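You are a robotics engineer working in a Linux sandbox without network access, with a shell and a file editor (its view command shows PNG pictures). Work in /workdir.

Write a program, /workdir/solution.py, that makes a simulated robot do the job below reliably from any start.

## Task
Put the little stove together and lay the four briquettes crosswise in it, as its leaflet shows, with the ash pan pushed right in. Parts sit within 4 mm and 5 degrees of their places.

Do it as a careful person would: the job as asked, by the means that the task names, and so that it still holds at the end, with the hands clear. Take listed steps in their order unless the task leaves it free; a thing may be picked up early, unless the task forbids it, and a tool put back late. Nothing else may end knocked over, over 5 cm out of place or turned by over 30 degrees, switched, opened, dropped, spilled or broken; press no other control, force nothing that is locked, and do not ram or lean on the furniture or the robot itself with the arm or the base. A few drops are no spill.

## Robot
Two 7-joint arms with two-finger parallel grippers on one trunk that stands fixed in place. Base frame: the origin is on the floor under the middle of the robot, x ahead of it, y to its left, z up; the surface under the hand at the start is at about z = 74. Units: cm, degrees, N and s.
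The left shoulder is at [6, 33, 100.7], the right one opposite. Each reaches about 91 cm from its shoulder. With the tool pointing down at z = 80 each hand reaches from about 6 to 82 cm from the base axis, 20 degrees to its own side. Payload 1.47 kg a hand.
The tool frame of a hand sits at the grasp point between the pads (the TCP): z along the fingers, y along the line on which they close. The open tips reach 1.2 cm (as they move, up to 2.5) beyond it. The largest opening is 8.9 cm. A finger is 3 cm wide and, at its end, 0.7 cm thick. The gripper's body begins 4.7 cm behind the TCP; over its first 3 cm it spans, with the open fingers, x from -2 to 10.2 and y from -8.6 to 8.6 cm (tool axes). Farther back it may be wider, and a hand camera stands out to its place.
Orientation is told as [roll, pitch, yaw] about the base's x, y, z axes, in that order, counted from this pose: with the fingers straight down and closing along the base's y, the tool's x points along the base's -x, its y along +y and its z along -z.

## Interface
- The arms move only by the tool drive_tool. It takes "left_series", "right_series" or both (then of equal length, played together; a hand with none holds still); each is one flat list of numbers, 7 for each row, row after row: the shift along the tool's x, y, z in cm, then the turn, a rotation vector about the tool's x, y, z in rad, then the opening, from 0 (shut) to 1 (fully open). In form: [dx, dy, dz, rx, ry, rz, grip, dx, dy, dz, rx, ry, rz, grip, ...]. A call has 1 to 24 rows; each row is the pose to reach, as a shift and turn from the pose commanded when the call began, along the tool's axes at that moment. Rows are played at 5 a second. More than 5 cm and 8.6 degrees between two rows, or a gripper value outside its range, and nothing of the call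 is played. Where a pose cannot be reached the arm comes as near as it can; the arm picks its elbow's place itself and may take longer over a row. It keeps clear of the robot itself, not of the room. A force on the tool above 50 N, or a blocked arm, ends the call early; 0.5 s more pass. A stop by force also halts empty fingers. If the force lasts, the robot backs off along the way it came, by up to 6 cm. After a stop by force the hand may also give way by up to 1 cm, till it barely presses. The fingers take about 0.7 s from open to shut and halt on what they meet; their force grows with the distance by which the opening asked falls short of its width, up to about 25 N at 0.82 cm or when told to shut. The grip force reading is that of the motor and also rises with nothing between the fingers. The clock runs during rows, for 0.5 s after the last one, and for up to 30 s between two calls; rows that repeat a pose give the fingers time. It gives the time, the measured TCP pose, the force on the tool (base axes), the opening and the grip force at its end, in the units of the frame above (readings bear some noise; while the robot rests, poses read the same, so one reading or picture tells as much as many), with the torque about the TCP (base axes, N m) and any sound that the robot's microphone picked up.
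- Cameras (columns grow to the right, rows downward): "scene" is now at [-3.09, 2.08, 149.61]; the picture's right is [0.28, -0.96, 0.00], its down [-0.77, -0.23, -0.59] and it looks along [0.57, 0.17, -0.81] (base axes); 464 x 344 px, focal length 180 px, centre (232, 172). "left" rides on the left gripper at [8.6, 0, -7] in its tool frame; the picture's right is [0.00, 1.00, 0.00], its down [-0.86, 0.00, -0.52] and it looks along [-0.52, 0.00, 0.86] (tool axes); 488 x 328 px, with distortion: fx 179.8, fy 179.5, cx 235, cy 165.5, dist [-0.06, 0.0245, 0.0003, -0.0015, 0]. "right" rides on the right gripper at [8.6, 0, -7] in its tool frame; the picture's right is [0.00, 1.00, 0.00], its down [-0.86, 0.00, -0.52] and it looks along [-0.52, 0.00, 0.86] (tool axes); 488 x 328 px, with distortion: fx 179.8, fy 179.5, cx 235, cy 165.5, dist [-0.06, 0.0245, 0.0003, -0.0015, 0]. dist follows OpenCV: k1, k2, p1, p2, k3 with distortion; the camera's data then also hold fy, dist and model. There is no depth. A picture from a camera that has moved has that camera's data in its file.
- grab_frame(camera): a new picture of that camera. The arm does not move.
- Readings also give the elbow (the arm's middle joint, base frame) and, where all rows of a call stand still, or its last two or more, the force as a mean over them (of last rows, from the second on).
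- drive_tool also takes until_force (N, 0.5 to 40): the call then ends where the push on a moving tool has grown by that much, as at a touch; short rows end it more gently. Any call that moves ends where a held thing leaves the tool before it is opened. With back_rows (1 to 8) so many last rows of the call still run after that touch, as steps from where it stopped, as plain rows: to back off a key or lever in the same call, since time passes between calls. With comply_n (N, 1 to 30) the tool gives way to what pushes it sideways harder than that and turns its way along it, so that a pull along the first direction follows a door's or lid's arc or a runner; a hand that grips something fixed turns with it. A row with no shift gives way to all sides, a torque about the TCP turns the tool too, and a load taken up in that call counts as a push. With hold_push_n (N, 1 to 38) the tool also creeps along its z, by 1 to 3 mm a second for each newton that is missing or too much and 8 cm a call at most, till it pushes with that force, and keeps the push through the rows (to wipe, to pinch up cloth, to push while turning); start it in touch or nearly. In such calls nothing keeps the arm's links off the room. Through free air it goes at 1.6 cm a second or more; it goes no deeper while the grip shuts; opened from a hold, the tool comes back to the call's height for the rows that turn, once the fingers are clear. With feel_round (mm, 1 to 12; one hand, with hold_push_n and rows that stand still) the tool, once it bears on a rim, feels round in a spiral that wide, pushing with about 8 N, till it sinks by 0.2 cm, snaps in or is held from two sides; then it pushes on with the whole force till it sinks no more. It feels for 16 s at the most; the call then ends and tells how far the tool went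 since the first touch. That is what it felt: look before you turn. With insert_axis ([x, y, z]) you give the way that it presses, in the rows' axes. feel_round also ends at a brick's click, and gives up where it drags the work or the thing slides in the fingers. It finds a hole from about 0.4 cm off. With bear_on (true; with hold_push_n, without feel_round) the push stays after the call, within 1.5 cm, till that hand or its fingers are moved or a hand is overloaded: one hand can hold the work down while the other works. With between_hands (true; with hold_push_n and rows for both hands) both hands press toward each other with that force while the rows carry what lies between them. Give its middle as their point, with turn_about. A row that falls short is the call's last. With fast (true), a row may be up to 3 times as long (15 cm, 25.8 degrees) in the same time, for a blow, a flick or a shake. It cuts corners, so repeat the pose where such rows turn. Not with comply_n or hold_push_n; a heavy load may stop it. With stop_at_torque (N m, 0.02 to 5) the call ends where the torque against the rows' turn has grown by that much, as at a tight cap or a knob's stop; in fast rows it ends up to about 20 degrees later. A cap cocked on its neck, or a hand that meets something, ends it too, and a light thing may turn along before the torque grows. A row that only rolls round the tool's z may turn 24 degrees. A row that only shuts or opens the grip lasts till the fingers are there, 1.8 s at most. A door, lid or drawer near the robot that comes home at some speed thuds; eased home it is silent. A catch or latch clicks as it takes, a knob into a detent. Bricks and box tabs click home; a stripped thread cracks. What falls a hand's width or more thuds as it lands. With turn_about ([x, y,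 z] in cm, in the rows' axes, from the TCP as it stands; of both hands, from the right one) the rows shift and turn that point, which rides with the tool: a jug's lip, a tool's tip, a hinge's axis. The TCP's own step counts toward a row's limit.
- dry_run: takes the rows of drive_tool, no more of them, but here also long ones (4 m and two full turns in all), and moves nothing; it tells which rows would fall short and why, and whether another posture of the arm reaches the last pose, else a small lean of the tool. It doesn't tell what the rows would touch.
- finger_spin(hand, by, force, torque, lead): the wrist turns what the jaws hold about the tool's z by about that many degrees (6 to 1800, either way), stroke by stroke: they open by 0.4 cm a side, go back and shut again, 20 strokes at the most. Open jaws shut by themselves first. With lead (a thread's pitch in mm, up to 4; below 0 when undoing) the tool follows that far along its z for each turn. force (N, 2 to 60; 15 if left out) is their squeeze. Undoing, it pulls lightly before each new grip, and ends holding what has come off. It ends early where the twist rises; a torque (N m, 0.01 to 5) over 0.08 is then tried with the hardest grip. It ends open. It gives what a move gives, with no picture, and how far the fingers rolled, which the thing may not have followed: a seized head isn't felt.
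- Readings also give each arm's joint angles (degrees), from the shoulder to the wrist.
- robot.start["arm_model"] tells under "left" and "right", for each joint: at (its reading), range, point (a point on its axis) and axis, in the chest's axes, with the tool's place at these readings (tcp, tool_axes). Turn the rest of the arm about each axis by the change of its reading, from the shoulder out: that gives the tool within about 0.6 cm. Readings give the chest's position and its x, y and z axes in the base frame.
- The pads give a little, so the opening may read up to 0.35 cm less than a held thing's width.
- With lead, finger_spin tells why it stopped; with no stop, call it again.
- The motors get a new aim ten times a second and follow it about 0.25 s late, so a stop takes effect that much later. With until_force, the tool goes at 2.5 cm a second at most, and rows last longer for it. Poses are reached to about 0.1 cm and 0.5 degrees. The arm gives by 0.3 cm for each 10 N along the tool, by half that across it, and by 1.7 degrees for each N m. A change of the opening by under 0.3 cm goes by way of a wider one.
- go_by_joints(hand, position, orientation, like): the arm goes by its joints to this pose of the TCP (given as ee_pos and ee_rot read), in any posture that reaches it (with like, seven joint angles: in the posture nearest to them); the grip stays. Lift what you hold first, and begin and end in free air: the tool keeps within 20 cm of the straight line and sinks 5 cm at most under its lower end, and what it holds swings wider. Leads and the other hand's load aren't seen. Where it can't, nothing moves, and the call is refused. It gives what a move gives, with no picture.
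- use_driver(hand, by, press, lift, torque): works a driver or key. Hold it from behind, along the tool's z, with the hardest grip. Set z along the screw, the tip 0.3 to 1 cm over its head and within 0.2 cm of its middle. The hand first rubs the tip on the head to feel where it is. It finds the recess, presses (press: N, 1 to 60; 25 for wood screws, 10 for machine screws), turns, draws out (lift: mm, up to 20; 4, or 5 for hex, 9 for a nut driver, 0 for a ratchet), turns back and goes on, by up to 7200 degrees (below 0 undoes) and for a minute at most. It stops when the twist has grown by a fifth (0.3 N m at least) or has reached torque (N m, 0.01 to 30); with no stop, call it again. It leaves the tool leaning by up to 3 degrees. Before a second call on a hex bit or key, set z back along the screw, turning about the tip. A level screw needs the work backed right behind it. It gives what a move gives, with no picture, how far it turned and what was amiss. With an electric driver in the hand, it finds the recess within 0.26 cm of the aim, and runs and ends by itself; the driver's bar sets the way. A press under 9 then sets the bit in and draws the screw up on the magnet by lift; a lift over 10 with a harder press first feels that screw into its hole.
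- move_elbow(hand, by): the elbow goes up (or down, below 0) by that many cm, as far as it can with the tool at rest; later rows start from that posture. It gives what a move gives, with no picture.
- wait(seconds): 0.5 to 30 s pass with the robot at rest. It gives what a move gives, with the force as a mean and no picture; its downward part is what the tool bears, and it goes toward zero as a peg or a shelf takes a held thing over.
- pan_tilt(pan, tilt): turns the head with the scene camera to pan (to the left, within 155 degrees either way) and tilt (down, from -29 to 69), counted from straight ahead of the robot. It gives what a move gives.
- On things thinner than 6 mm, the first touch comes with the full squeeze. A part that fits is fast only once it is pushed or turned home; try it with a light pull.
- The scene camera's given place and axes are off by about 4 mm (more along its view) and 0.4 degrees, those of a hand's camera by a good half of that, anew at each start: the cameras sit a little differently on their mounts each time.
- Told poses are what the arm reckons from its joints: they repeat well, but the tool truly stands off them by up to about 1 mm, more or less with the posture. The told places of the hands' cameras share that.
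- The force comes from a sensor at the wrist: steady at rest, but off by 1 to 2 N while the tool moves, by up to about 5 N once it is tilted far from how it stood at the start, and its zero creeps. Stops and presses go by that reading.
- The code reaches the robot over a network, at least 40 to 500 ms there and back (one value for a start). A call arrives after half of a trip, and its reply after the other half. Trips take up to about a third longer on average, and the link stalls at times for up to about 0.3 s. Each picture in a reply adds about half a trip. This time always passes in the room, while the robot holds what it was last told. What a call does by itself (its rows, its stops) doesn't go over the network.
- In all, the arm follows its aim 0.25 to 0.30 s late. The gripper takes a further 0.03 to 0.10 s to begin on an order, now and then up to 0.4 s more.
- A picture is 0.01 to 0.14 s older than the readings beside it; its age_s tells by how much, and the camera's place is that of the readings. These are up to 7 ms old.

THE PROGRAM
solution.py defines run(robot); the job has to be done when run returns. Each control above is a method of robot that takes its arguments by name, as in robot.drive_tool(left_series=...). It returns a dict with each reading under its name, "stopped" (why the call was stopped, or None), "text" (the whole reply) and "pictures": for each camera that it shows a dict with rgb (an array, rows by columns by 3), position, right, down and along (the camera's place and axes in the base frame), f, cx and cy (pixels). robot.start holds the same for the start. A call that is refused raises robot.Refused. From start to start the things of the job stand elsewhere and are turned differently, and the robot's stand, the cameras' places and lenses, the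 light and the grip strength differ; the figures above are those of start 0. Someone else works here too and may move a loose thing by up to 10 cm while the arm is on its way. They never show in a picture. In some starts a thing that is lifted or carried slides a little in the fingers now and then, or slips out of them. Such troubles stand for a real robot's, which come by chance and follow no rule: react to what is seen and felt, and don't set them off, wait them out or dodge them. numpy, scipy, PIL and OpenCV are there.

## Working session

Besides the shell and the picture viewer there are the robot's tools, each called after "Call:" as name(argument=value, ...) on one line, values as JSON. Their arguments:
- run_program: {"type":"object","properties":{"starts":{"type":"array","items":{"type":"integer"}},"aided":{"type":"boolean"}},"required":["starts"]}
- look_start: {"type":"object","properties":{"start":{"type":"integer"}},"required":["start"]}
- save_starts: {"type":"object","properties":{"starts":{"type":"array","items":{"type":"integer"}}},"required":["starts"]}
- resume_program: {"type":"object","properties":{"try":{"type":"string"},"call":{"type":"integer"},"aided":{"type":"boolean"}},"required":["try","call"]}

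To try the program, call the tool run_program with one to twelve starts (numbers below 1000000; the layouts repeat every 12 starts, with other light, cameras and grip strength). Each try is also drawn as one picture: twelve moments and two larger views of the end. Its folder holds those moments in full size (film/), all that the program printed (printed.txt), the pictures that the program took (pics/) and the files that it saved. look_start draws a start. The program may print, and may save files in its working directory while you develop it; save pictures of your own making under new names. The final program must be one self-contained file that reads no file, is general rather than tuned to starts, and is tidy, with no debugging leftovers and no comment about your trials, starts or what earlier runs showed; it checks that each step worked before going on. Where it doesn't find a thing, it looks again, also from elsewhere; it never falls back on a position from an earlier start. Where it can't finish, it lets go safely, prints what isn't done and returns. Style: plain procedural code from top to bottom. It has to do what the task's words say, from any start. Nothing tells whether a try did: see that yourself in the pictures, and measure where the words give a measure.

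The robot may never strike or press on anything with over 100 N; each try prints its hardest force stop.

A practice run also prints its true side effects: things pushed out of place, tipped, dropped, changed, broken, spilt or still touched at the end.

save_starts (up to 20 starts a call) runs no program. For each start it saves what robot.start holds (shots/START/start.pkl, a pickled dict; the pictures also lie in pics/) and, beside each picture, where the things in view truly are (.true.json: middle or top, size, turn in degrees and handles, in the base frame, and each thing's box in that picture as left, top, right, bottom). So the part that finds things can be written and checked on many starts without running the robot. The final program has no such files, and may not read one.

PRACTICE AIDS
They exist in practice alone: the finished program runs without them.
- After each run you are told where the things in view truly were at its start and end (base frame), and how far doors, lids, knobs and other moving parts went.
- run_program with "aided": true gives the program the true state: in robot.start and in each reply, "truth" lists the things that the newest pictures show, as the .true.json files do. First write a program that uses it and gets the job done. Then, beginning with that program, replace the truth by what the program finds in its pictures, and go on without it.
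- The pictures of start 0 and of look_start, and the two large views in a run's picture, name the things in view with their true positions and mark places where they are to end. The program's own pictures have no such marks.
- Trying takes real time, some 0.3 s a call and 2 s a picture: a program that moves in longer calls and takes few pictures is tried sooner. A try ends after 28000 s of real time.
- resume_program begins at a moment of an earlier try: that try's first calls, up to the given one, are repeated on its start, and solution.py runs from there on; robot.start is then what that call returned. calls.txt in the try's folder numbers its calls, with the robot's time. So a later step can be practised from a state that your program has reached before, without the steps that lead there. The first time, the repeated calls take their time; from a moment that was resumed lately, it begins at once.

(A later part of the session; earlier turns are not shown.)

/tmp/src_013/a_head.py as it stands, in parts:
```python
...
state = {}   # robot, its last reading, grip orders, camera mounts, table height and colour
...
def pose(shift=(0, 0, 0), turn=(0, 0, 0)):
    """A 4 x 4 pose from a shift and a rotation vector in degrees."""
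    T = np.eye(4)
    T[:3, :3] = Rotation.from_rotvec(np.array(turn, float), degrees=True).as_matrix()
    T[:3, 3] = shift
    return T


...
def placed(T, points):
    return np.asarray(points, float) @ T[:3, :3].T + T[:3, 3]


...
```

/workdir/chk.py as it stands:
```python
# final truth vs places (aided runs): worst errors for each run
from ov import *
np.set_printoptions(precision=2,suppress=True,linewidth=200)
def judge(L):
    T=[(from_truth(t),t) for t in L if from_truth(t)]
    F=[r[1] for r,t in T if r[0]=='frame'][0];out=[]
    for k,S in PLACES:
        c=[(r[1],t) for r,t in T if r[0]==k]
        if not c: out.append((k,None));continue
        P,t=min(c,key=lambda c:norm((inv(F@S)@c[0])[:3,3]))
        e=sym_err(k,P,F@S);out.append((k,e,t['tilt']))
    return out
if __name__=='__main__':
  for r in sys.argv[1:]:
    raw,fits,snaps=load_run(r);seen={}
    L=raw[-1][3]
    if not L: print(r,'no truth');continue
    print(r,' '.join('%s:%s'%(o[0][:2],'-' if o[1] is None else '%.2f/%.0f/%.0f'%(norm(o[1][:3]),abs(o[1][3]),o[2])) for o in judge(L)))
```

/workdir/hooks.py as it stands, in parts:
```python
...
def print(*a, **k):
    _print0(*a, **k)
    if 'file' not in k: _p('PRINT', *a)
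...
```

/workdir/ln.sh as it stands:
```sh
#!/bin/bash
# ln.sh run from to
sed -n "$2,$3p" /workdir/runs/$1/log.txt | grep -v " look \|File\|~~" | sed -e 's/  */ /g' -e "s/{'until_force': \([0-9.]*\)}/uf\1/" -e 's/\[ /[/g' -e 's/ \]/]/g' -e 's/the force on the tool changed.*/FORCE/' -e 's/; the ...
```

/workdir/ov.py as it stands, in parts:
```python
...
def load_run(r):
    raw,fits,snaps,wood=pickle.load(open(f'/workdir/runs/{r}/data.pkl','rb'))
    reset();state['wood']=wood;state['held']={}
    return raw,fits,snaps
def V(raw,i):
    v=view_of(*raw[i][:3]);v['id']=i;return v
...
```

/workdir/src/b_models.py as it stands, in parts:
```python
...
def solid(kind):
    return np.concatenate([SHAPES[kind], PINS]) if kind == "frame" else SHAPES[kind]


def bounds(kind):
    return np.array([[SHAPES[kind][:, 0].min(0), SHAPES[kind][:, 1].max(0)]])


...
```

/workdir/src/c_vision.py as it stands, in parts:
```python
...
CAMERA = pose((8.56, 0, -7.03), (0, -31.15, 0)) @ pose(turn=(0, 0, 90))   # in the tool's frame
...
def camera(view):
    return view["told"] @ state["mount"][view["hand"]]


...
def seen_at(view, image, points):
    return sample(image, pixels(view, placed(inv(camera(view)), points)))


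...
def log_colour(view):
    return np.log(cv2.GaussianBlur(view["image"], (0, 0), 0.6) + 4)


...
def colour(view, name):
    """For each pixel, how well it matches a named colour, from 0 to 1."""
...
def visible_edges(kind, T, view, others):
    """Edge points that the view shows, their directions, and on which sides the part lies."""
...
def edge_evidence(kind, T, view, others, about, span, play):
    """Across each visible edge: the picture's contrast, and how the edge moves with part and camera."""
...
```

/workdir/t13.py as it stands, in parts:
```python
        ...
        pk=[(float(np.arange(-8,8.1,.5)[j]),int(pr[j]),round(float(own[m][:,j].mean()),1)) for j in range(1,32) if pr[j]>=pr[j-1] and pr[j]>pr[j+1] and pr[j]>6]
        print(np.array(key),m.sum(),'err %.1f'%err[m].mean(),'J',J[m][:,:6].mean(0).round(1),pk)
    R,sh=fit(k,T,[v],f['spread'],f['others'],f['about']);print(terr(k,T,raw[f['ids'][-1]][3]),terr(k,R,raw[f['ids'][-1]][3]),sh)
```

```bash
cd /workdir; for f in $(grep -l "op 0.0" runs/01[2-57]_*/log.txt); do r=$(basename $(dirname $f)); awk -v r=$r '/>> take/{t=$1; k=$4" "$5; n=0} / drive /{n++; if ($0~/op 0\.0/ && prev!~/op 0\.0/ && k!="") {print r, k, "dt", $1-t, "call", n; print "    " prev; print "    " $0}; prev=$0} />> release/{k=""}' $f; done | sed -e 's/  */ /g' -e 's/ J .*//' | cut -c1-170; ls runs/017_start30 runs/017_start30/film
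```

```text
012_start4 pan left dt 31.6 call 5
 115.6 #45 drive l 6 {'until_force': 6} [48.04 23.18 76.57] [ 0.1 0. 51.2] F [0.1 0.2 0.2] T [-0.03 0.03 0. ] op 3.96
 117.4 #46 drive l 3 [48.04 23.19 76.57] [ 0.1 0. 51.2] F [0.1 0. 0.2] T [ 0. 0.02 -0.01] op 0.0
013_start11 grate left dt 26.1 call 6
 399.4 #166 drive l 5 [52.87 40.44 80.24] [ 0. -0.1 176.2] F [ 0.7 0. -5.2] T [0. 0.11 0.01] op 0.8
 401.4 #167 drive l 5 [52.86 40.47 94.73] [ 0. -0.1 176.2] F [ 0.4 -0.1 -0.1] T [0.02 0.07 0.02] op 0.0
014_start11 pot rest dt 17.1 call 5
 959.3 #449 drive r 3 [ 58.11 -15.88 76.7 ] [ -0.3 0.2 -88.4] F [-0.1 0. 1.3] T [-0.29 0.06 -0.05] op 1.8
 962.4 #451 drive r 5 [ 58.1 -15.84 79.55] [ -0.4 0.2 -88.4] F [ 0.4 -0.3 0.9] T [0.06 0.06 0.01] op 0.0
014_start3 pot rest dt 23 call 8
 574.5 #298 drive r 5 [ 56.13 -17.53 79.69] [ 0. 0. 108.4] F [ 0.1 -0.4 -2.2] T [ 0.02 0.04 -0.01] op 1.8
 576.4 #299 drive r 5 [ 56.16 -17.48 93.72] [ -0.4 0.1 108.4] F [-0.1 0. 1. ] T [-0.03 -0.02 0. ] op 0.0
015_start15 pot rest dt 23.8 call 7
 673.0 #356 drive l 5 [42.49 -6.48 79.68] [ 0.4 -0.3 -177.4] F [ 0.1 -0.5 -2.5] T [0.1 0.01 0. ] op 1.79
 674.8 #357 drive l 5 [42.58 -6.44 94.19] [ 0.4 -0.4 -177.4] F [ 0.3 -0.6 0.2] T [0.09 0.04 0. ] op 0.0
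017_start24 pan left dt 44.7 call 7
 134.1 #49 drive l 5 [35.94 5.08 94.43] [ 0. 0.1 -177.8] F [0.2 0.3 0. ] T [-0.05 0.02 0. ] op 1.57
 135.3 #50 drive l 3 [38.74 3.87 94.27] [ -0.1 0. -180. ] F [ 0.1 0.5 -0.2] T [-0.06 0.01 0. ] op 0.0
017_start30 narrow tile dt 21.8 call 7
 574.0 #246 drive l 3 [66.88 39.61 83.83] [-0.2 0.1 89.5] F [0. 0.5 0.1] T [-0.13 0.03 0. ] op 1.21
 575.9 #248 drive l 5 [66.86 39.6 86.89] [-0.2 0. 89.5] F [ 0. 0.3 -0.1] T [-0.04 0.02 0.01] op 0.0
017_start30 pot rest dt 25.6 call 8
 819.0 #379 drive r 5 [34.06 -0.03 79.63] [ 0. -0.5 -64.2] F [ 0.5 -0.3 -3.3] T [0.05 0.07 0.02] op 1.8
 820.8 #380 drive r 5 [34.02 -0.04 94.15] [ -0.1 -0.2 -64.1] F [ 0.3 -0.4 -0.5] T [0.03 0.05 0.02] op 0.0
017_start30 pot rest dt 30.2 call 7
 910.6 #419 drive r 5 [34.36 0.16 79.69] [ 0. 0. -66.2] F [ 0.6 -0.6 -3.2] T [0.09 0.07 0.01] op 1.8
 912.3 #420 drive r 5 [34.31 0.21 94.28] [ 0.1 0. -66.2] F [ 0.5 -0.7 0.3] T [0.11 0.07 0.01] op 0.0
runs/017_start30:
calls.txt
data.pkl
film
film.png
log.txt
pics
printed.txt
solution.py

runs/017_start30/film:
00_0s.png
01_48s.png
02_127s.png
03_191s.png
04_270s.png
05_417s.png
06_658s.png
07_904s.png
08_1116s.png
09_1316s.png
10_1625s.png
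11_1850s.png
```

```bash
cd /workdir; cat > t27.py <<'E'
# true slide between the grip and the first look in the air
from ov import *
np.set_printoptions(precision=2,suppress=True,linewidth=200)
NAME={'frame':'stove frame','pan':'ash pan','pot rest':'pot rest','grate':'grate','briquette':'test briquette','narrow tile':'narrow clay tile','wide tile':'wide clay tile'}
n=0
for r in sys.argv[1:]:
    raw,fits,snaps=load_run(r);p0=None
    for i,f in enumerate(fits):
        if f['who'] not in('measure_held','take'): continue
        if f['who']=='measure_held' and p0 is None: continue
        vid=f['ids'][-1];h,pic,op,L=raw[vid]
        if not L: continue
        told=pose(pic['position']);told[:3,:3]=np.array([pic['right'],pic['down'],pic['along']]).T
        tool=told@inv(CAMERA)
        c=[t for t in L if t['name']==NAME[f['kind']]]
        if not c: continue
        t=min(c,key=lambda t:norm(np.array(t['centre'])-placed(f['R'],bounds(f['kind'])[0].mean(0))))
        p=placed(inv(tool),t['centre'])
        if f['who']=='take': p0=p;continue
        n+=1
        if abs(p-p0).max()>0.25: print(r,f['kind'],(p-p0).round(2),t['tilt'])
        p0=None
print(n)
E
OMP_NUM_THREADS=1 timeout 550 python t27.py $(ls runs | grep "^01[3457]_") 2>&1 | cut -c1-200 | head -60
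```

```text
014_start11 wide tile [0.04 0.25 0.05] 1
015_start14 narrow tile [0.02 0.1  0.41] 0
017_start23 narrow tile [ 0.07 -0.07  1.43] 0
017_start23 wide tile [-0.2  -0.07  0.44] 1
017_start24 briquette [-0.12  0.03  0.34] 0
017_start24 wide tile [-0.07 -0.09  0.5 ] 0
017_start24 pot rest [0.04 0.04 0.33] 1
017_start27 pan [ 0.08 -0.2   0.36] 3
202
```

```bash
cd /workdir; ./ln.sh 017_start26 395 403;  ./ln.sh 017_start26 445 456; ./ln.sh 017_start26 499 510; echo; grep ">> \(pull\|set_aside\|build_in\|slide\)\|found" runs/017_start23/log.txt | head -24 | cut -c1-330
```

```text
 501.8 >> build_in 7
 501.8 grasp narrow tile [63.52 36.27] 3.0 left lean -0 x 0.0 across 0
 501.8 >> take narrow tile left 
 503.6 #227 l 1 [59.22 6.67 93.92] [0.2 -0.1 -137.1] F [-0.1 -0.4 -0.4] op 1.84 
 505.7 #228 l 7 [63.38 36.24 93.78] [0.4 -0.1 -107.6] F [-0.4 -0.9 -0.2] op 2.35 
 505.7 fit91 loose narrow tile share 0.45 moved [-0.02 0.14 -0.01] [-0. -0.01 -0.13] ERR [0.04 -0.11 -0.05] 0.3 tilt 0.0/0
 505.7 fit92 loose narrow tile share 0.45 moved [-0. 0. -0.01] [-0. -0.01 -0.] ERR [0.04 -0.11 -0.06] 0.3 tilt 0.0/0
 505.7 PRINT Looking again, as the narrow tile is not where it was.
 562.3 >> build_in 7
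 562.3 grasp narrow tile [63.52 36.28] 3.3 left lean -0 x 0.0 across 0
 562.3 >> take narrow tile left 
 570.3 #258 l 7 [63.49 36.3 93.77] [-0.1 -0.2 -107.7] F [0. -0.5 -0.3] op 2.44 
 570.3 fit98 loose narrow tile share 0.47 moved [-0.06 0.11 -0.] [-0. -0. -0.16] ERR [0.07 -0.08 -0.02] 0.2 tilt 0.0/0
 570.3 fit99 loose narrow tile share 0.47 moved [-0. 0. -0.] [-0. -0. -0.] ERR [0.07 -0.08 -0.03] 0.2 tilt 0.0/0
 573.6 #260 l 2 uf8 [63.33 36.23 88.28] [-0.1 -0.1 -107.5] F [-0.4 -0.1 -0.1] op 2.44 
 573.6 fit100 loose narrow tile share 0.47 moved [-0.02 -0.01 -0.01] [0. -0.01 0.08] ERR [0.08 -0.07 -0.03] 0.3 tilt 0.0/0
 573.6 fit101 loose narrow tile share 0.43 moved [-0.01 -0. -0.] [0. -0.02 0.] ERR [0.09 -0.07 -0.04] 0.3 tilt 0.0/0
 573.6 PRINT Looking again, as the narrow tile is not where it was.
 634.2 >> build_in 7
 634.2 grasp narrow tile [63.56 36.25] 3.0 left lean -0 x 0.0 across 0
 634.2 >> take narrow tile left 
 642.4 #291 l 7 [63.57 36.22 93.81] [0.1 -0.3 -108.] F [-0.3 -0.4 0.5] op 2.35 
 642.4 fit107 loose narrow tile share 0.66 moved [-0.02 0.14 -0.01] [-0. -0.01 0.32] ERR [0.05 -0.07 -0.06] 0.5 tilt 0.0/0
 642.4 fit108 loose narrow tile share 0.66 moved [-0. 0. -0.01] [-0. -0. 0.] ERR [0.05 -0.07 -0.07] 0.5 tilt 0.0/0
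 645.7 #293 l 2 uf8 [63.41 36.24 88.3] [0. -0.2 -107.4] F [-0.4 0. 0.1] op 2.35 
 645.7 fit109 loose narrow tile share 0.59 moved [-0. 0. -0.03] [0. -0.02 0.02] ERR [0.05 -0.07 -0.09] 0.5 tilt 0.0/0
 645.7 fit110 loose narrow tile share 0.48 moved [-0. -0. -0.02] [0. -0.02 0.] ERR [0.05 -0.07 -0.11] 0.5 tilt 0.0/0
 648.7 #295 l 6 uf6 [63.35 36.31 83.77] [-0.2 0.2 -107.4] F [-0.4 0.2 -0.3] op 2.35 

  89.2    found None [('fr', 67.6, 16.6, -170), ('pa', 48.1, 26.7, -105), ('gr', 52.8, 40.6, 176), ('na', 66.1, 38.1, 92), ('na', 69.4, 38.2, 91), ('wi', 76.5, 38.4, 92), ('wi', 72.9, 38.3, 90), ('po', 58.1, -15.9, 92), ('po', 39.2, 2.6, -122), ('br', 69.8, -23.2, 169), ('br', 71.2, -10.0, 172), ('br', 72.5, -1.9, 8), ('br', 72.
  89.2 >> pull_frame (7.3-6.5j) (-2.3293714059226858-8.693332436601615j)
 152.8    found None [('fr', 66.9, 12.4, -145), ('pa', 48.1, 26.7, -106), ('gr', 52.8, 40.5, 176), ('na', 66.0, 38.0, 92), ('na', 69.4, 38.2, 91), ('wi', 76.4, 38.5, 90), ('wi', 72.9, 38.3, 90), ('po', 58.1, -15.9, 92), ('po', 39.2, 2.6, -122), ('br', 69.7, -23.2, 168), ('br', 71.1, -10.1, 171), ('br', 72.3, -16.1, 2), ('br', 72
 152.8 >> pull_frame (-7.3-6.5j) (-5.196152422706632+2.9999999999999996j)
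 226.7    found None [('fr', 64.7, 14.7, -129), ('pa', 48.1, 26.7, -105), ('gr', 52.9, 40.3, 176), ('na', 66.2, 38.1, 92), ('na', 69.5, 38.2, 91), ('wi', 73.0, 38.3, 91), ('wi', 76.5, 38.6, 91), ('po', 58.1, -16.0, 92), ('po', 39.3, 2.6, -122), ('br', 71.2, -10.1, 171), ('br', 69.8, -23.3, 169), ('br', 72.5, -2.0, 8), ('br', 72.
 226.7 >> build_in 0
 260.4 >> slide_in left 
 289.7 >> pull_frame (-7.3-6.5j) (-9+1.102182119232618e-15j)
 335.6    found None [('fr', 60.1, 15.6, -105), ('pa', 52.5, 17.7, -16), ('gr', 52.8, 40.3, 176), ('na', 66.0, 38.1, 91), ('na', 69.2, 38.2, 91), ('wi', 76.3, 38.7, 89), ('wi', 72.8, 38.3, 89), ('po', 39.2, 2.6, -122), ('po', 58.1, -15.8, 91), ('br', 69.8, -23.1, 169), ('br', 71.2, -10.0, 172), ('br', 72.5, -1.8, 9), ('br', 72.3
 335.6 >> pull_frame (-7.3+6.5j) (-1.4999999999999993+2.598076211353316j)
 401.4    found None [('fr', 59.6, 16.6, -99), ('pa', 51.8, 17.8, -9), ('gr', 52.8, 40.3, 176), ('na', 66.1, 38.1, 91), ('na', 69.4, 38.2, 91), ('wi', 76.4, 38.6, 90), ('wi', 72.9, 38.4, 90), ('po', 58.1, -15.9, 92), ('po', 39.2, 2.6, -122), ('br', 69.8, -23.2, 169), ('br', 71.2, -10.1, 172), ('br', 72.3, -16.1, 1), ('br', 72.5,
 401.4 >> pull_frame (-7.3+6.5j) (-0.7764571353075626+2.897777478867205j)
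 456.2    found None [('fr', 59.6, 17.9, -92), ('pa', 51.7, 18.2, -2), ('gr', 52.9, 40.3, 176), ('na', 66.1, 38.1, 92), ('na', 69.4, 38.2, 91), ('wi', 72.9, 38.3, 90), ('wi', 76.4, 38.6, 90), ('po', 58.1, -15.9, 92), ('po', 39.3, 2.6, -122), ('br', 69.8, -23.2, 168), ('br', 71.2, -10.1, 171), ('br', 72.5, -1.9, 8), ('br', 72.3, 
 456.2 >> pull_frame (-7.3-6.5j) (-22.5+2.7554552980815448e-15j)
 516.9    found None [('fr', 40.9, 23.4, -53), ('pa', 34.6, 18.6, 37), ('gr', 52.9, 40.3, 176), ('na', 66.1, 38.1, 91), ('na', 69.5, 38.2, 91), ('wi', 73.0, 38.3, 91), ('wi', 76.4, 38.5, 91), ('po', 58.1, -16.0, 92), ('po', 39.3, 2.6, -122), ('br', 69.8, -23.2, 168), ('br', 72.5, -2.0, 7), ('br', 71.2, -10.1, 171), ('br', 72.3, 
 516.9 >> pull_frame (-7.3-6.5j) (-4.346666218300808-1.1646857029613435j)
 569.2    found None [('fr', 37.1, 23.3, -46), ('pa', 31.4, 17.8, 44), ('gr', 52.9, 40.4, 176), ('na', 66.1, 38.1, 91), ('na', 69.5, 38.2, 92), ('wi', 76.4, 38.4, 92), ('wi', 73.0, 38.3, 92), ('po', 58.1, -16.0, 92), ('po', 39.2, 2.6, -122), ('br', 69.7, -23.3, 168), ('br', 72.5, -2.0, 7), ('br', 71.2, -10.2, 171), ('br', 72.3, 
 591.9 >> build_in 1
 637.6 >> build_in 2
 684.1 >> build_in 3
 733.1 >> build_in 4
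 768.1 >> build_in 5
 801.7 >> build_in 6
 843.5 >> build_in 7
```

```bash
cd /workdir; ./ln.sh 017_start23 647 756 | grep -v "frame frame" | cut -c1-150
```

```text
 883.9 >> build_in 8
 883.9 grasp wide tile [76.43 38.44] 11.4 left lean 15 x -0.1 across 2
 883.9 grasp wide tile [72.99 38.35] 8.2 left lean 15 x -0.1 across 0
 883.9 >> take wide tile left 
 886.6 #411 l 1 [31.87 29.07 93.82] [0.3 -0.4 -136.6] F [0.3 -0.1 0.2] op 1.83 
 890.1 #412 l 10 [72.98 38.31 94.41] [0.4 15. -88.4] F [0. -0.2 0.] op 2.36 
 890.1 fit121 loose wide tile share 0.82 moved [-0. 0. -0.01] [-0. -0. 0.5] ERR [0.16 -0.01 -0.04] 1.1 tilt 0.0/0
 890.1 fit122 loose wide tile share 0.84 moved [-0. -0. -0.01] [0. -0. 0.] ERR [0.16 -0.01 -0.05] 1.1 tilt 0.0/0
 893.2 #414 l 2 uf8 [72.95 38.34 88.65] [0.3 15. -87.9] F [0.2 0.1 -0.1] op 2.36 
 893.2 fit123 loose wide tile share 0.88 moved [0.02 0. -0.01] [0. -0. -0.16] ERR [0.14 -0.01 -0.05] 0.9 tilt 0.0/0
 893.2 fit124 loose wide tile share 0.85 moved [0. -0. -0.] [0. 0. -0.02] ERR [0.14 -0.01 -0.06] 0.9 tilt 0.0/0
 896.0 #416 l 6 uf6 [72.93 38.3 84.16] [-0.1 14.9 -88.] F [0.3 -0.3 0.2] op 2.36 
 898.3 #417 l 3 [72.96 38.29 84.17] [-0.1 14.9 -88.] F [0.1 -0.4 1.4] op 1.21 
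 898.3 fit125 take wide tile share 0.68 moved [0.04 0. -0.] [0.01 -0.01 0.07] ERR [0.1 -0.06 -0.06] 0.1 tilt 0.2/0
 900.0 #419 l 5 [72.97 38.32 87.] [-0.2 14.9 -88.] F [0.1 -0.1 -2.8] op 1.21 
 900.0 >> lower_in left 
 901.8 #420 l 5 [72.92 38.24 100.94] [4.1 15.3 -86.8] F [-0.1 0. -2.8] op 1.21 
 906.6 #421 l 21 [41.98 28.05 100.83] [0.1 14.8 134.] F [0.1 0.2 -2.5] op 1.21 
 906.6 fit126 held wide tile share 0.60 moved [0.06 0.01 -0.06] [0.01 0.01 0.08] ERR [0.01 0.03 0.56] 0.1 tilt 0.2/1
 906.6 fit127 held wide tile share 0.55 moved [0.01 0. -0.32] [0. 0.4 0.11] ERR [0.06 0.05 0.3] 0.1 tilt 0.5/1
 906.6 >> line_up left False
 908.9 #423 l 4 uf6 [41.99 28.15 97.49] [0. 14.8 133.6] F [-0.1 0. -2.6] op 1.21 
 908.9 fit129 held wide tile share 0.57 moved [0.04 0.01 -0.06] [0.01 0.01 0.1] ERR [-0. 0.01 0.51] -0.4 tilt 0.2/1
 908.9 fit130 held wide tile share 0.57 moved [0.02 0.01 -0.26] [0.01 0.14 0.15] ERR [0.02 0.02 0.31] -0.3 tilt 0.3/1
 908.9 misfit 0.06 [0.06 -0.03 -0.09] [-0.02 0.25 -0.13]
 910.3 #425 l 6 uf3 [42.03 28.2 97.32] [0. 14.8 133.5] F [0. 0.2 -2.3] op 1.21 stopped in row 3 (left hand): FORCE
 911.2 #426 l 1 [41.92 28.19 97.54] [0.4 15.2 134.2] F [0.1 0. -2.5] op 1.21 
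 911.2 >> line_up left True
 912.0 #427 l 1 uf6 [41.92 28.19 97.52] [0.4 15.1 134.1] F [0.1 -0.1 -2.4] op 1.21 
 912.0 fit132 held wide tile share 0.58 moved [0.04 0.01 -0.04] [0.01 0.01 0.06] ERR [0.02 0.11 0.68] 0.1 tilt 0.5/1
 912.0 fit133 held wide tile share 0.77 moved [-0.09 -0.01 -0.41] [-0.02 0.95 -0.02] ERR [0.15 0.14 0.32] 0.0 tilt 0.9/1
 912.0 misfit 0.18 [-0.1 -0.15 -0.4] [-0.37 0.86 0.28]
 913.1 #429 l 1 uf6 [41.89 28.22 97.96] [-0.1 16.1 133.5] F [0.1 0. -2.4] op 1.21 
 913.1 fit135 held wide tile share 0.82 moved [0.01 0. -0.06] [0. 0.02 0.04] ERR [0.12 0.08 0.28] -0.5 tilt 0.3/2
 913.1 fit136 held wide tile share 0.82 moved [-0.13 -0.02 -0.41] [-0.03 1.04 -0.04] ERR [0.25 0.1 -0.07] -0.5 tilt 0.7/2
 913.1 misfit 0.12 [-0.08 -0.08 -0.38] [0.02 0.94 -0.27]
 914.2 #431 l 1 uf6 [41.9 28.35 98.37] [0.1 17.1 134.1] F [0. 0.4 -2.2] op 1.21 
 914.2 fit138 held wide tile share 0.82 moved [-0. -0.01 -0.07] [-0.01 0.02 0.03] ERR [0.11 0.08 -0.03] 0.0 tilt 0.4/3
 914.2 fit139 held wide tile share 0.86 moved [-0.04 -0.01 -0.3] [-0.02 0.41 0.04] ERR [0.15 0.08 -0.26] 0.0 tilt 0.4/3
 914.2 misfit 0.05 [-0.05 -0. -0.29] [-0.2 0.35 0.24]
 916.6 #433 l 6 uf3 [41.87 28.25 97.14] [0.2 17.2 134.] F [-0.2 0.1 -1.6] op 1.21 stopped in row 6 (left hand): FORCE
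 917.6 #434 l 2 [41.99 28.36 98.37] [0.2 17.1 134.1] F [0. 0.2 -2.6] op 1.21 
 917.6 >> line_up left True
 918.4 #435 l 1 uf6 [41.97 28.25 98.68] [-0.3 17.4 133.5] F [0.1 0.2 -2.5] op 1.21 
 918.4 fit141 held wide tile share 0.84 moved [0. -0. -0.07] [-0. 0.02 0.01] ERR [0.05 0.04 0.07] -0.5 tilt 0.6/4
 918.4 fit142 held wide tile share 0.86 moved [-0.05 -0.01 -0.29] [-0.03 0.49 0.09] ERR [0.11 0.05 -0.15] -0.4 tilt 0.1/4
 918.4 misfit 0.02 [0.01 0. 0.03] [0.18 0.14 -0.19]
 921.0 #437 l 7 uf3 [41.99 28.24 97.13] [-0.3 17.4 133.4] F [-0.1 0.2 -2.1] op 1.21 stopped in row 7 (left hand): FORCE
 922.0 #438 l 2 [41.97 28.21 98.66] [-0.2 17.3 134.] F [0.2 0.1 -2.3] op 1.21 
 922.0 >> line_up left True
 922.8 #439 l 1 uf6 [41.86 28.38 98.69] [0.2 17.7 134.1] F [0.1 0. -2.5] op 1.21 
 922.8 fit144 held wide tile share 0.86 moved [0.01 -0.02 -0.06] [-0.02 0.01 0.03] ERR [0.08 0.1 0.07] -0.0 tilt 0.9/4
 922.8 fit145 held wide tile share 0.86 moved [-0.02 -0.02 -0.24] [-0.03 0.26 0.04] ERR [0.1 0.1 -0.11] -0.0 tilt 0.7/4
 922.8 misfit 0.13 [0.13 -0.04 0.08] [-0.24 -0.39 0.22]
 924.0 #441 l 1 uf6 [41.85 28.38 98.61] [-0.1 17.3 134.] F [0.2 0.1 -2.5] op 1.21 
 924.0 fit147 held wide tile share 0.84 moved [0.01 -0.01 -0.07] [-0.01 0.02 0.] ERR [0.13 0.03 0.01] -0.0 tilt 0.4/3
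 924.0 fit148 held wide tile share 0.86 moved [-0.04 -0.01 -0.27] [-0.02 0.41 0.04] ERR [0.17 0.04 -0.18] 0.0 tilt 0.1/3
 924.0 misfit 0.06 [0.04 0.02 -0.01] [0.07 0.19 0.32]
 926.3 #443 l 6 uf3 [41.86 28.45 97.1] [-0.1 17.4 134.] F [-0.1 0.2 -1.2] op 1.21 stopped in row 6 (left hand): FORCE
 927.4 #444 l 2 [41.84 28.3 98.51] [0.3 16.9 133.6] F [0.5 0.2 -2.8] op 1.21 
 927.4 >> line_up left True
 928.2 #445 l 1 uf6 [42. 28.29 98.65] [0.1 17.7 133.6] F [0.2 0. -2.5] op 1.21 
 928.2 fit150 held wide tile share 0.84 moved [0.01 -0.01 -0.07] [-0.01 0.01 0.02] ERR [0.07 0.06 0.06] -0.5 tilt 0.8/4
 928.2 fit151 held wide tile share 0.86 moved [-0.04 -0.01 -0.24] [-0.02 0.44 0.] ERR [0.12 0.06 -0.12] -0.5 tilt 0.5/4
 928.2 misfit 0.14 [0.13 -0.11 0.05] [-0.22 -0.14 -0.21]
 929.3 #447 l 1 uf6 [41.97 28.43 98.61] [0.2 17.7 133.6] F [0. 0.3 -2.5] op 1.21 
 929.3 fit153 held wide tile share 0.86 moved [0.02 -0.01 -0.07] [-0.01 0.02 0.05] ERR [0.05 0.06 0.06] -0.5 tilt 0.8/4
 929.3 fit154 held wide tile share 0.88 moved [-0.03 -0.01 -0.29] [-0.01 0.46 0.04] ERR [0.1 0.05 -0.16] -0.5 tilt 0.5/4
 929.3 misfit 0.11 [0.1 -0.05 -0.] [-0.23 -0.06 -0.33]
 930.4 #449 l 1 uf6 [41.89 28.38 98.64] [-0.2 17.2 134.] F [0.1 0. -2.4] op 1.21 
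 930.4 fit156 held wide tile share 0.82 moved [0.01 -0.01 -0.07] [-0.01 0.01 -0.01] ERR [0.12 0.03 0.04] -0.0 tilt 0.4/3
 930.4 fit157 held wide tile share 0.86 moved [-0.04 -0.01 -0.27] [-0.02 0.4 0.05] ERR [0.16 0.03 -0.16] 0.0 tilt 0.0/3
 930.4 misfit 0.13 [-0.05 -0.1 0.03] [0.07 0.27 0.29]
 931.5 #451 l 1 uf6 [41.99 28.49 98.56] [-0.2 17.2 134.] F [0.1 0. -2.5] op 1.21 
 931.5 fit159 held wide tile share 0.84 moved [0.01 -0.01 -0.07] [-0.01 0.01 -0.01] ERR [0.12 0.03 0.05] -0.0 tilt 0.4/3
 931.5 fit160 held wide tile share 0.86 moved [-0.04 -0.01 -0.28] [-0.02 0.44 0.06] ERR [0.17 0.03 -0.16] 0.0 tilt 0.1/3
 931.5 misfit 0.08 [-0.06 0.05 -0.07] [0.05 0.34 0.28]
 933.9 #453 l 6 uf3 [41.94 28.42 97.08] [0.1 17.6 133.6] F [0.4 0.2 -2.1] op 1.21 stopped in row 6 (left hand): FORCE
 933.9 fit162 has_swung wide tile share 0.86 moved [-0.01 0. -0.01] [0. -0.03 0.01] ERR [0.15 0.08 -0.12] -0.5 tilt 0.5/4
 935.3 #455 l 14 uf7 [41.96 28.44 97.] [0.1 17.7 133.7] F [0.1 0.3 -2.3] op 1.21 stopped in row 3 (left hand): FORCE
 935.3 PRINT Looking again, as the wide tile does not go down into its place.
 935.3 >> let_go
```

```bash
cd /workdir; python ov.py 017_start26 2 2 91 101 107 110; cat t25.py | head -30
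```

```text
# share of a part at an empty place, in close views
from ov import *
from chk import judge
np.set_printoptions(precision=2,suppress=True,linewidth=200)
for r in sys.argv[1:]:
    raw,fits,snaps=load_run(r);n=0
    for f in fits:
        if f['who']=='measure_frame' and len(f['ids'])==5 and n<2:
            n+=1;state['mount']=f['mount'];vs=[V(raw,j) for j in f['ids']];J=judge(raw[f['ids'][-1]][3]);F=f['R']
            there=[o[1] is not None and norm(o[1][:3])<1 for o in J];out=[]
            for i,(k,S) in enumerate(PLACES):
                if LAYERS[i]<=min([LAYERS[j] for j in range(12) if not there[j]]+[-1 if all(there) else 9])+1 and LAYERS[i]>0:
                    o=[(solid('frame'),F)]+[(solid(kk),F@SS) for j,(kk,SS) in enumerate(PLACES) if there[j] and j!=i];T=F@S
                    for sc in (1,.3): T,s=fit(k,T,vs,sc*np.array([.6,.6,.4,3,3,5]),o)
                    out.append('%d%s%.2f(%.1f)'%(i,'+' if there[i] else '-',s,gap(T,F@S)[0]))
            if out: print(r,*out)
```

View /workdir/pics/m.png

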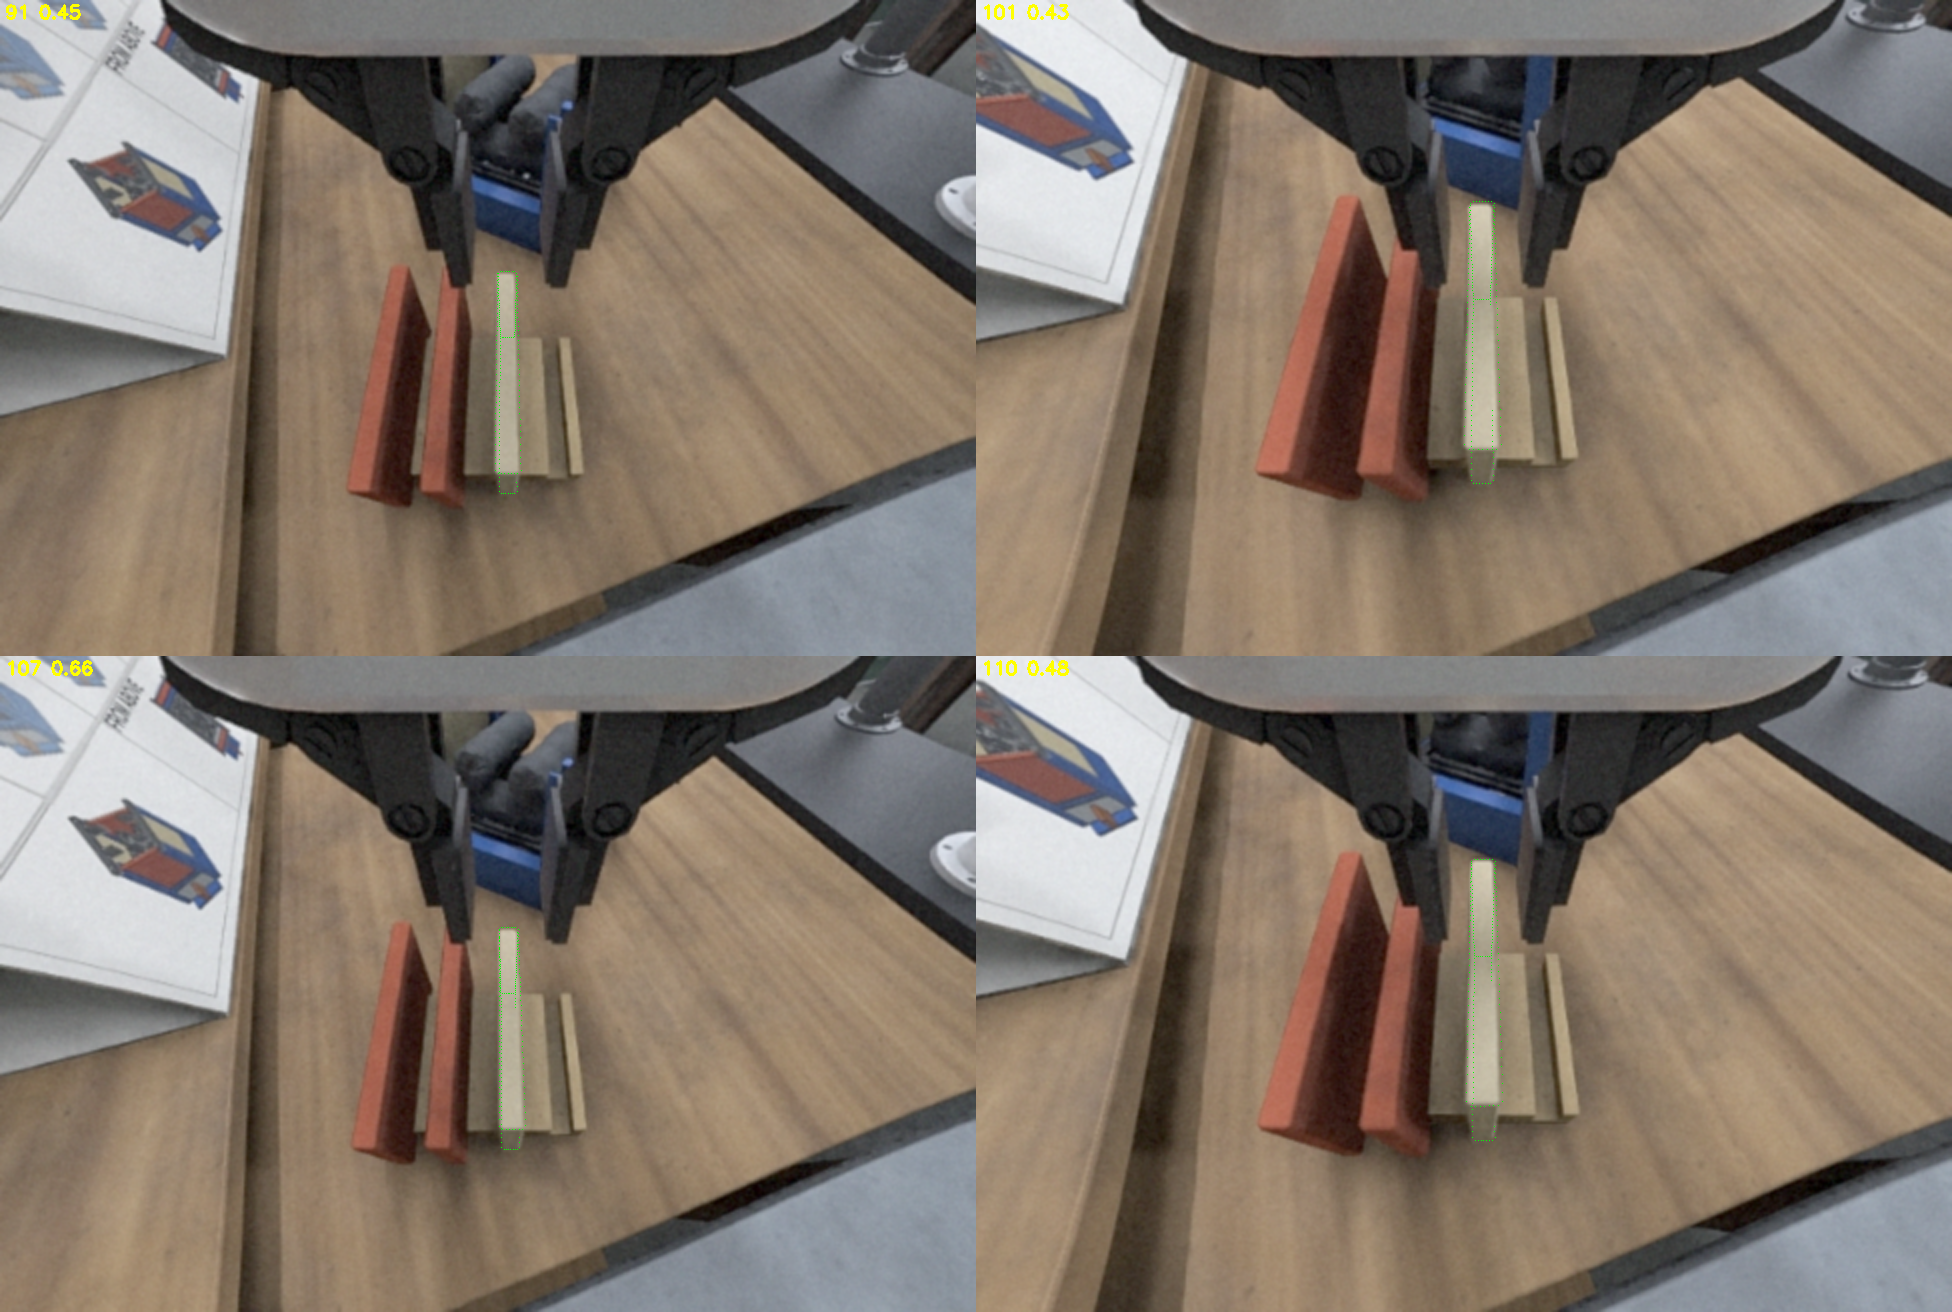

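```bash
cd /workdir; cat > t28.py <<'E'
from ov import *
np.set_printoptions(precision=3,suppress=True,linewidth=200)
for r in sys.argv[1:]:
    raw,fits,snaps=load_run(r);out=[]
    fs=[f for f in fits if f['who']=='measure_loose' and f['kind']=='narrow tile' and len(f['ids'])==1]
    f=min(fs,key=lambda f:f['share'])
    state['mount']=f['mount'];v=V(raw,f['ids'][-1])
    P=placed(f['R'],[(x,y,8.5) for x in np.arange(-5,5.1,.5) for y in (-.2,0,.2)])
    L=seen_at(v,log_colour(v)-state['wood'][v['hand']],P);r_,g,b=L.T
    w,gr,li=r_-b,g-(r_+b)/2,(r_+g+b)/3
    print(r,v['hand'][0],'share %.2f'%f['share'],'warm',np.percentile(w,[10,50,90]),'green',np.percentile(gr,[10,50,90]),'light %.2f'%np.median(li),'beige',np.percentile(seen_at(v,colour(v,'beige'),P),[10,50]),np.median(seen_at(v,v['image'],P),axis=0).round(),np.exp(state['wood'][v['hand']]).round())
E
OMP_NUM_THREADS=1 timeout 550 python t28.py $(ls runs | grep "^01[57]_" | grep -v start27) 013_start{0,2,5,9} 2>&1 | cut -c1-200
```

```text
015_start13 l share 0.84 warm [-0.24  -0.225 -0.2  ] green [0.031 0.035 0.041] light 0.35 beige [0.768 0.88 ] [147. 128. 100.] [121.  92.  66.]
015_start14 l share 0.74 warm [-0.261 -0.251 -0.239] green [0.025 0.031 0.036] light 0.50 beige [0.943 0.954] [193. 176. 141.] [136. 106.  78.]
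015_start15 l share 0.87 warm [-0.251 -0.232 -0.217] green [0.023 0.029 0.037] light 0.45 beige [0.906 0.925] [151. 143. 119.] [111.  91.  70.]
015_start16 l share 0.81 warm [-0.245 -0.222 -0.205] green [0.029 0.036 0.04 ] light 0.21 beige [0.692 0.813] [134. 122.  94.] [127. 100.  72.]
Traceback (most recent call last):
  File "/workdir/t28.py", line 6, in <module>
    f=min(fs,key=lambda f:f['share'])
ValueError: min() iterable argument is empty
```

```bash
cd /workdir; sed -i 's/^    f=min(fs/    if not fs: continue\n    f=min(fs/' t28.py; OMP_NUM_THREADS=1 timeout 550 python t28.py $(ls runs | grep "^017_\|015_start18") 013_start{0,2,5,9} 2>&1 | cut -c1-200
```

```text
015_start18 l share 0.75 warm [-0.269 -0.263 -0.258] green [0.025 0.03  0.036] light 0.51 beige [0.921 0.957] [194. 177. 145.] [137. 106.  79.]
017_start23 l share 0.88 warm [-0.262 -0.25  -0.236] green [0.029 0.033 0.04 ] light 0.53 beige [0.947 0.969] [184. 169. 131.] [126.  99.  71.]
017_start24 l share 0.74 warm [-0.257 -0.247 -0.23 ] green [0.024 0.03  0.039] light 0.44 beige [0.84  0.925] [162. 150. 124.] [122.  97.  73.]
017_start25 l share 0.71 warm [-0.262 -0.241 -0.227] green [0.025 0.033 0.041] light 0.39 beige [0.87 0.9 ] [171. 157. 126.] [135. 107.  79.]
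017_start26 l share 0.43 warm [-0.255 -0.238 -0.211] green [0.027 0.036 0.043] light 0.41 beige [0.838 0.909] [171. 161. 134.] [132. 107.  82.]
017_start28 l share 0.76 warm [-0.252 -0.225 -0.204] green [0.026 0.032 0.038] light 0.38 beige [0.731 0.893] [155. 140. 115.] [123.  97.  74.]
017_start29 l share 0.70 warm [-0.244 -0.233 -0.218] green [0.029 0.033 0.04 ] light 0.45 beige [0.872 0.929] [156. 145. 125.] [115.  93.  74.]
017_start30 l share 0.72 warm [-0.26  -0.247 -0.232] green [0.031 0.034 0.04 ] light 0.42 beige [0.892 0.915] [162. 146. 116.] [125.  96.  71.]
013_start0 l share 0.67 warm [-0.252 -0.237 -0.219] green [0.028 0.033 0.04 ] light 0.46 beige [0.85  0.933] [165. 154. 127.] [122.  97.  74.]
013_start2 l share 0.72 warm [-0.251 -0.237 -0.22 ] green [0.021 0.027 0.035] light 0.22 beige [0.739 0.809] [194. 169. 139.] [179. 137. 102.]
013_start5 l share 0.78 warm [-0.254 -0.233 -0.213] green [0.024 0.03  0.042] light 0.40 beige [0.817 0.906] [186. 164. 130.] [145. 110.  80.]
013_start9 l share 0.88 warm [-0.258 -0.24  -0.219] green [0.03  0.039 0.047] light 0.30 beige [0.789 0.855] [168. 151. 120.] [146. 112.  83.]
```

```bash
cd /workdir; cat > t29.py <<'E'
from ov import *
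np.set_printoptions(precision=2,suppress=True,linewidth=200)
raw,fits,snaps=load_run(sys.argv[1]);f=fits[int(sys.argv[2])]
state['mount']=f['mount'];v=V(raw,f['ids'][-1]);k=f['kind'];T=f['R']
hid=[*f['others'],(solid(k),T)]
P,D,S=visible_edges(k,T,v,hid)
J,c,own,err,worth,outl=edge_evidence(k,T,v,hid,T,4,0)
print(placed(inv(T),camera(v)[:3,3]))
keys=[tuple(np.where(d>0,np.nan_to_num(99),p).round(1)) for p,d in zip(P,D)]
for key in sorted(set(keys)):
    m=np.array([kk==key for kk in keys]);print(np.array(key),m.sum(),'err %.1f'%err[m].mean(),'own %.2f'%own[m][:,8].mean(),c[m].mean(0).round().astype(int),S[m].mean(0))
E
python t29.py 017_start26 101; python t29.py 017_start26 107
```

```text
[ 8.57 -0.05 20.6 ]
[-6.  99.   8.5] 7 err 0.7 own 0.92 [ 2  6 20 50 79 94 88 63 34 18 12 12 16 16 14 12  9] [0. 1.]
[ 6. 99.  0.] 7 err 0.7 own 0.85 [4 5 5 3 1 2 3 5 5 4 3 3 4 2 2 3 3] [1. 0.]
[ 6.  99.   8.5] 7 err 1.0 own 1.00 [ 7  4  3  3  5 13 28 43 56 59 51 34 17  8  2  2  3] [1. 1.]
[99.  -0.6  8.5] 40 err 0.8 own 0.87 [ 3  3  3  4 11 18 27 51 64 58 37 15  5  2  2  2  2] [1. 0.]
[99.   0.6  8.5] 40 err 0.8 own 0.77 [ 4  4 12 28 48 55 44 25 10  3  3  3  3  3  3  3  3] [0. 1.]
[ 8.69 -0.3  26.13]
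[-6.  99.   8.5] 7 err 0.6 own 0.96 [ 3  2  9 21 44 67 71 52 27 11  2  3  2  2  2  3  3] [0. 1.]
[ 6. 99.  0.] 7 err 0.6 own 0.94 [6 5 4 2 1 3 4 5 5 5 4 3 2 2 3 4 3] [1. 0.]
[ 6.  99.   8.5] 7 err 0.8 own 1.00 [ 2  2  2  3  3 12 34 54 65 60 44 24  7  3  2  1  2] [1. 1.]
[99.  -0.6  8.5] 40 err 0.6 own 0.82 [ 3  3  4  4  4 10 30 53 67 64 43 19  8  2  2  2  2] [1. 0.]
[99.   0.6  8.5] 40 err 0.6 own 0.75 [ 3  3  3  8 24 41 49 42 25 10  4  3  3  3  3  3  3] [0. 1.]
```

```bash
cd /workdir; cat > t30.py <<'E'
from ov import *
np.set_printoptions(precision=2,suppress=True,linewidth=200)
for r in sys.argv[1:]:
  raw,fits,snaps=load_run(r);out=[]
  for i,f in enumerate(fits):
    if f['who']=='take' and 'tile' in f['kind'] or (f['who']=='measure_loose' and 'tile' in f['kind'] and len(f['ids'])==2):
        state['mount']=f['mount'];v=V(raw,f['ids'][-1]);k=f['kind'];T=f['R']
        hid=[*f['others'],(solid(k),T)]
        P,D,S=visible_edges(k,T,v,hid)
        J,c,own,err,worth,outl=edge_evidence(k,T,v,hid,T,4,0)
        w=[]
        for s in (-1,1):
            m=(D[:,0]>0)&(P[:,2]>8)&(P[:,1]*s>0)
            if m.sum()<5: w.append(np.nan);continue
            cc=c[m].mean(0);j=np.clip(cc.argmax(),1,15);o=(j-8)*.5+.25*(cc[j-1]-cc[j+1])/(cc[j-1]+cc[j+1]-2*cc[j])
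            w.append(s*o/J[m,1].mean())
        out.append('%s%s %.2f'%(k[0],f['who'][0],sum(w)))
  print(r,*out)
E
OMP_NUM_THREADS=1 python t30.py $(ls runs | grep "^017_" | grep -v 27) 015_start1{3,4,5}
```

```text
017_start23 nm -0.12 nt -0.02 nm -0.12 nt -0.11 wm -0.05 wt -0.13 wm -0.04 wt -0.02 wm 0.01 wt -0.03
017_start24 nm -0.11 nt -0.13 nm -0.09 nt -0.11 wm -0.04 wt -0.04 wm -0.03 wt -0.04
017_start25 nm -0.11 nt -0.03 nm -0.13 nt -0.02 wm -0.05 wt -0.02 wm -0.06 wt -0.02
017_start26 nm -0.13 nt 0.04 nm -0.13 nm -0.14 nt -0.10 wm -0.00 wt -0.02 wm -0.00 wt -0.02
017_start28 nm -0.10 nt -0.11 nm -0.09 nt -0.10 wm -0.10 wt -0.02 wm -0.03 wt -0.01
017_start29 nm -0.14 nt -0.06 nm -0.13 nt -0.14 wm -0.07 wt -0.04 wm 0.06 wt -0.03
017_start30 nm -0.06 nt -0.02 nm -0.04 nt -0.03 nm -0.11 nt -0.03 wm -0.13 wt -0.12 wm 0.02 wt -0.11
015_start13 nm -0.10 nt -0.12 nm -0.10 nt -0.06 wm -0.03 wt -0.07 wm -0.05 wt -0.07
015_start14 nm -0.10 nt 0.03 nm -0.12 nt -0.10 wm -0.05 wt -0.09 wm -0.01 wt -0.08
015_start15 nm -0.10 nt -0.11 nm -0.11 nt -0.02 wm -0.02 wt -0.01 wm -0.15 wt -0.01
```

```bash
cd /workdir; cat ed.py; grep -n "GRIPS" src/*.py hooks.py drops.py | cut -c1-170; cat drops.py
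```

```text
def edit(path, pairs):
    s=open(path).read()
    for a,b in pairs:
        assert a in s,(path,a)
        s=s.replace(a,b)
    open(path,'w').write(s)
def between(path,a,b,new):
    s=open(path).read();i=s.index(a);j=s.index(b,i) if b else len(s)
    open(path,'w').write(s[:i]+new+s[j:])
src/d_motion.py:102:        if hand in state["held"] and opening(hand) < GRIPS[state["held"][hand]["kind"]][1] - 0.45:
src/d_motion.py:104:            set_grip(hand, GRIPS[lost["kind"]][2])
src/e_plan.py:7:GRIPS = {"pan": ((-2.9, 0, 0.35), 1.5, 4.0, 10, 3), "grate": ((0, 0, 0.72), 0.7, 3.0, 10, 3),
src/e_plan.py:57:            cost += max(crowding(T, GRIPS[part["kind"]][1] + 0.6, others) for T in tools[2:])
src/e_plan.py:69:    site, width, wide, most, most_across = GRIPS[part["kind"]]
src/f_job.py:225:    _, width, wide, _, _ = GRIPS[kind]
src/f_job.py:361:    release(hand, GRIPS[part["kind"]][1])
src/f_job.py:409:    release(hand, GRIPS[kind][1])
drops.py:16:        state['held'].pop(hand); set_grip(hand, GRIPS[part['kind']][2])


# ---- dev: deliberate drops
_DROPS = {'grate': 2, 'pot rest': 3}
_travel0 = travel
def travel(hand, T, width=None):
    part = state['held'].get(hand)
    if part and sys._getframe(1).f_code.co_name in ('lower_in', 'slide_in') and _DROPS.get(part['kind'], 0) > 0:
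        _DROPS[part['kind']] -= 1
        rng = np.random.default_rng(int(abs(part['pose'][0, 3]) * 1000))
        rise(hand)
        rows = rows_between(hand, state['aim'][hand], aloft(hand, T), SIDE[hand] * state['reading'][hand + '_joint angles'][6], 1.0)[0]
        k = max(len(rows) - 1 - int(rng.choice([0, rng.uniform(0, 8), rng.uniform(4, 16)])), 0)
        go(hand, rows[k], step=3.2)
        _p('DROP', part['kind'], k, len(rows), part['pose'][:3, 3], placed(inv(frame_pose()), part['pose'][:3, 3]))
        state['held'].pop(hand); set_grip(hand, GRIPS[part['kind']][2])
        raise Trouble('dropped')
    _travel0(hand, T, width)
```

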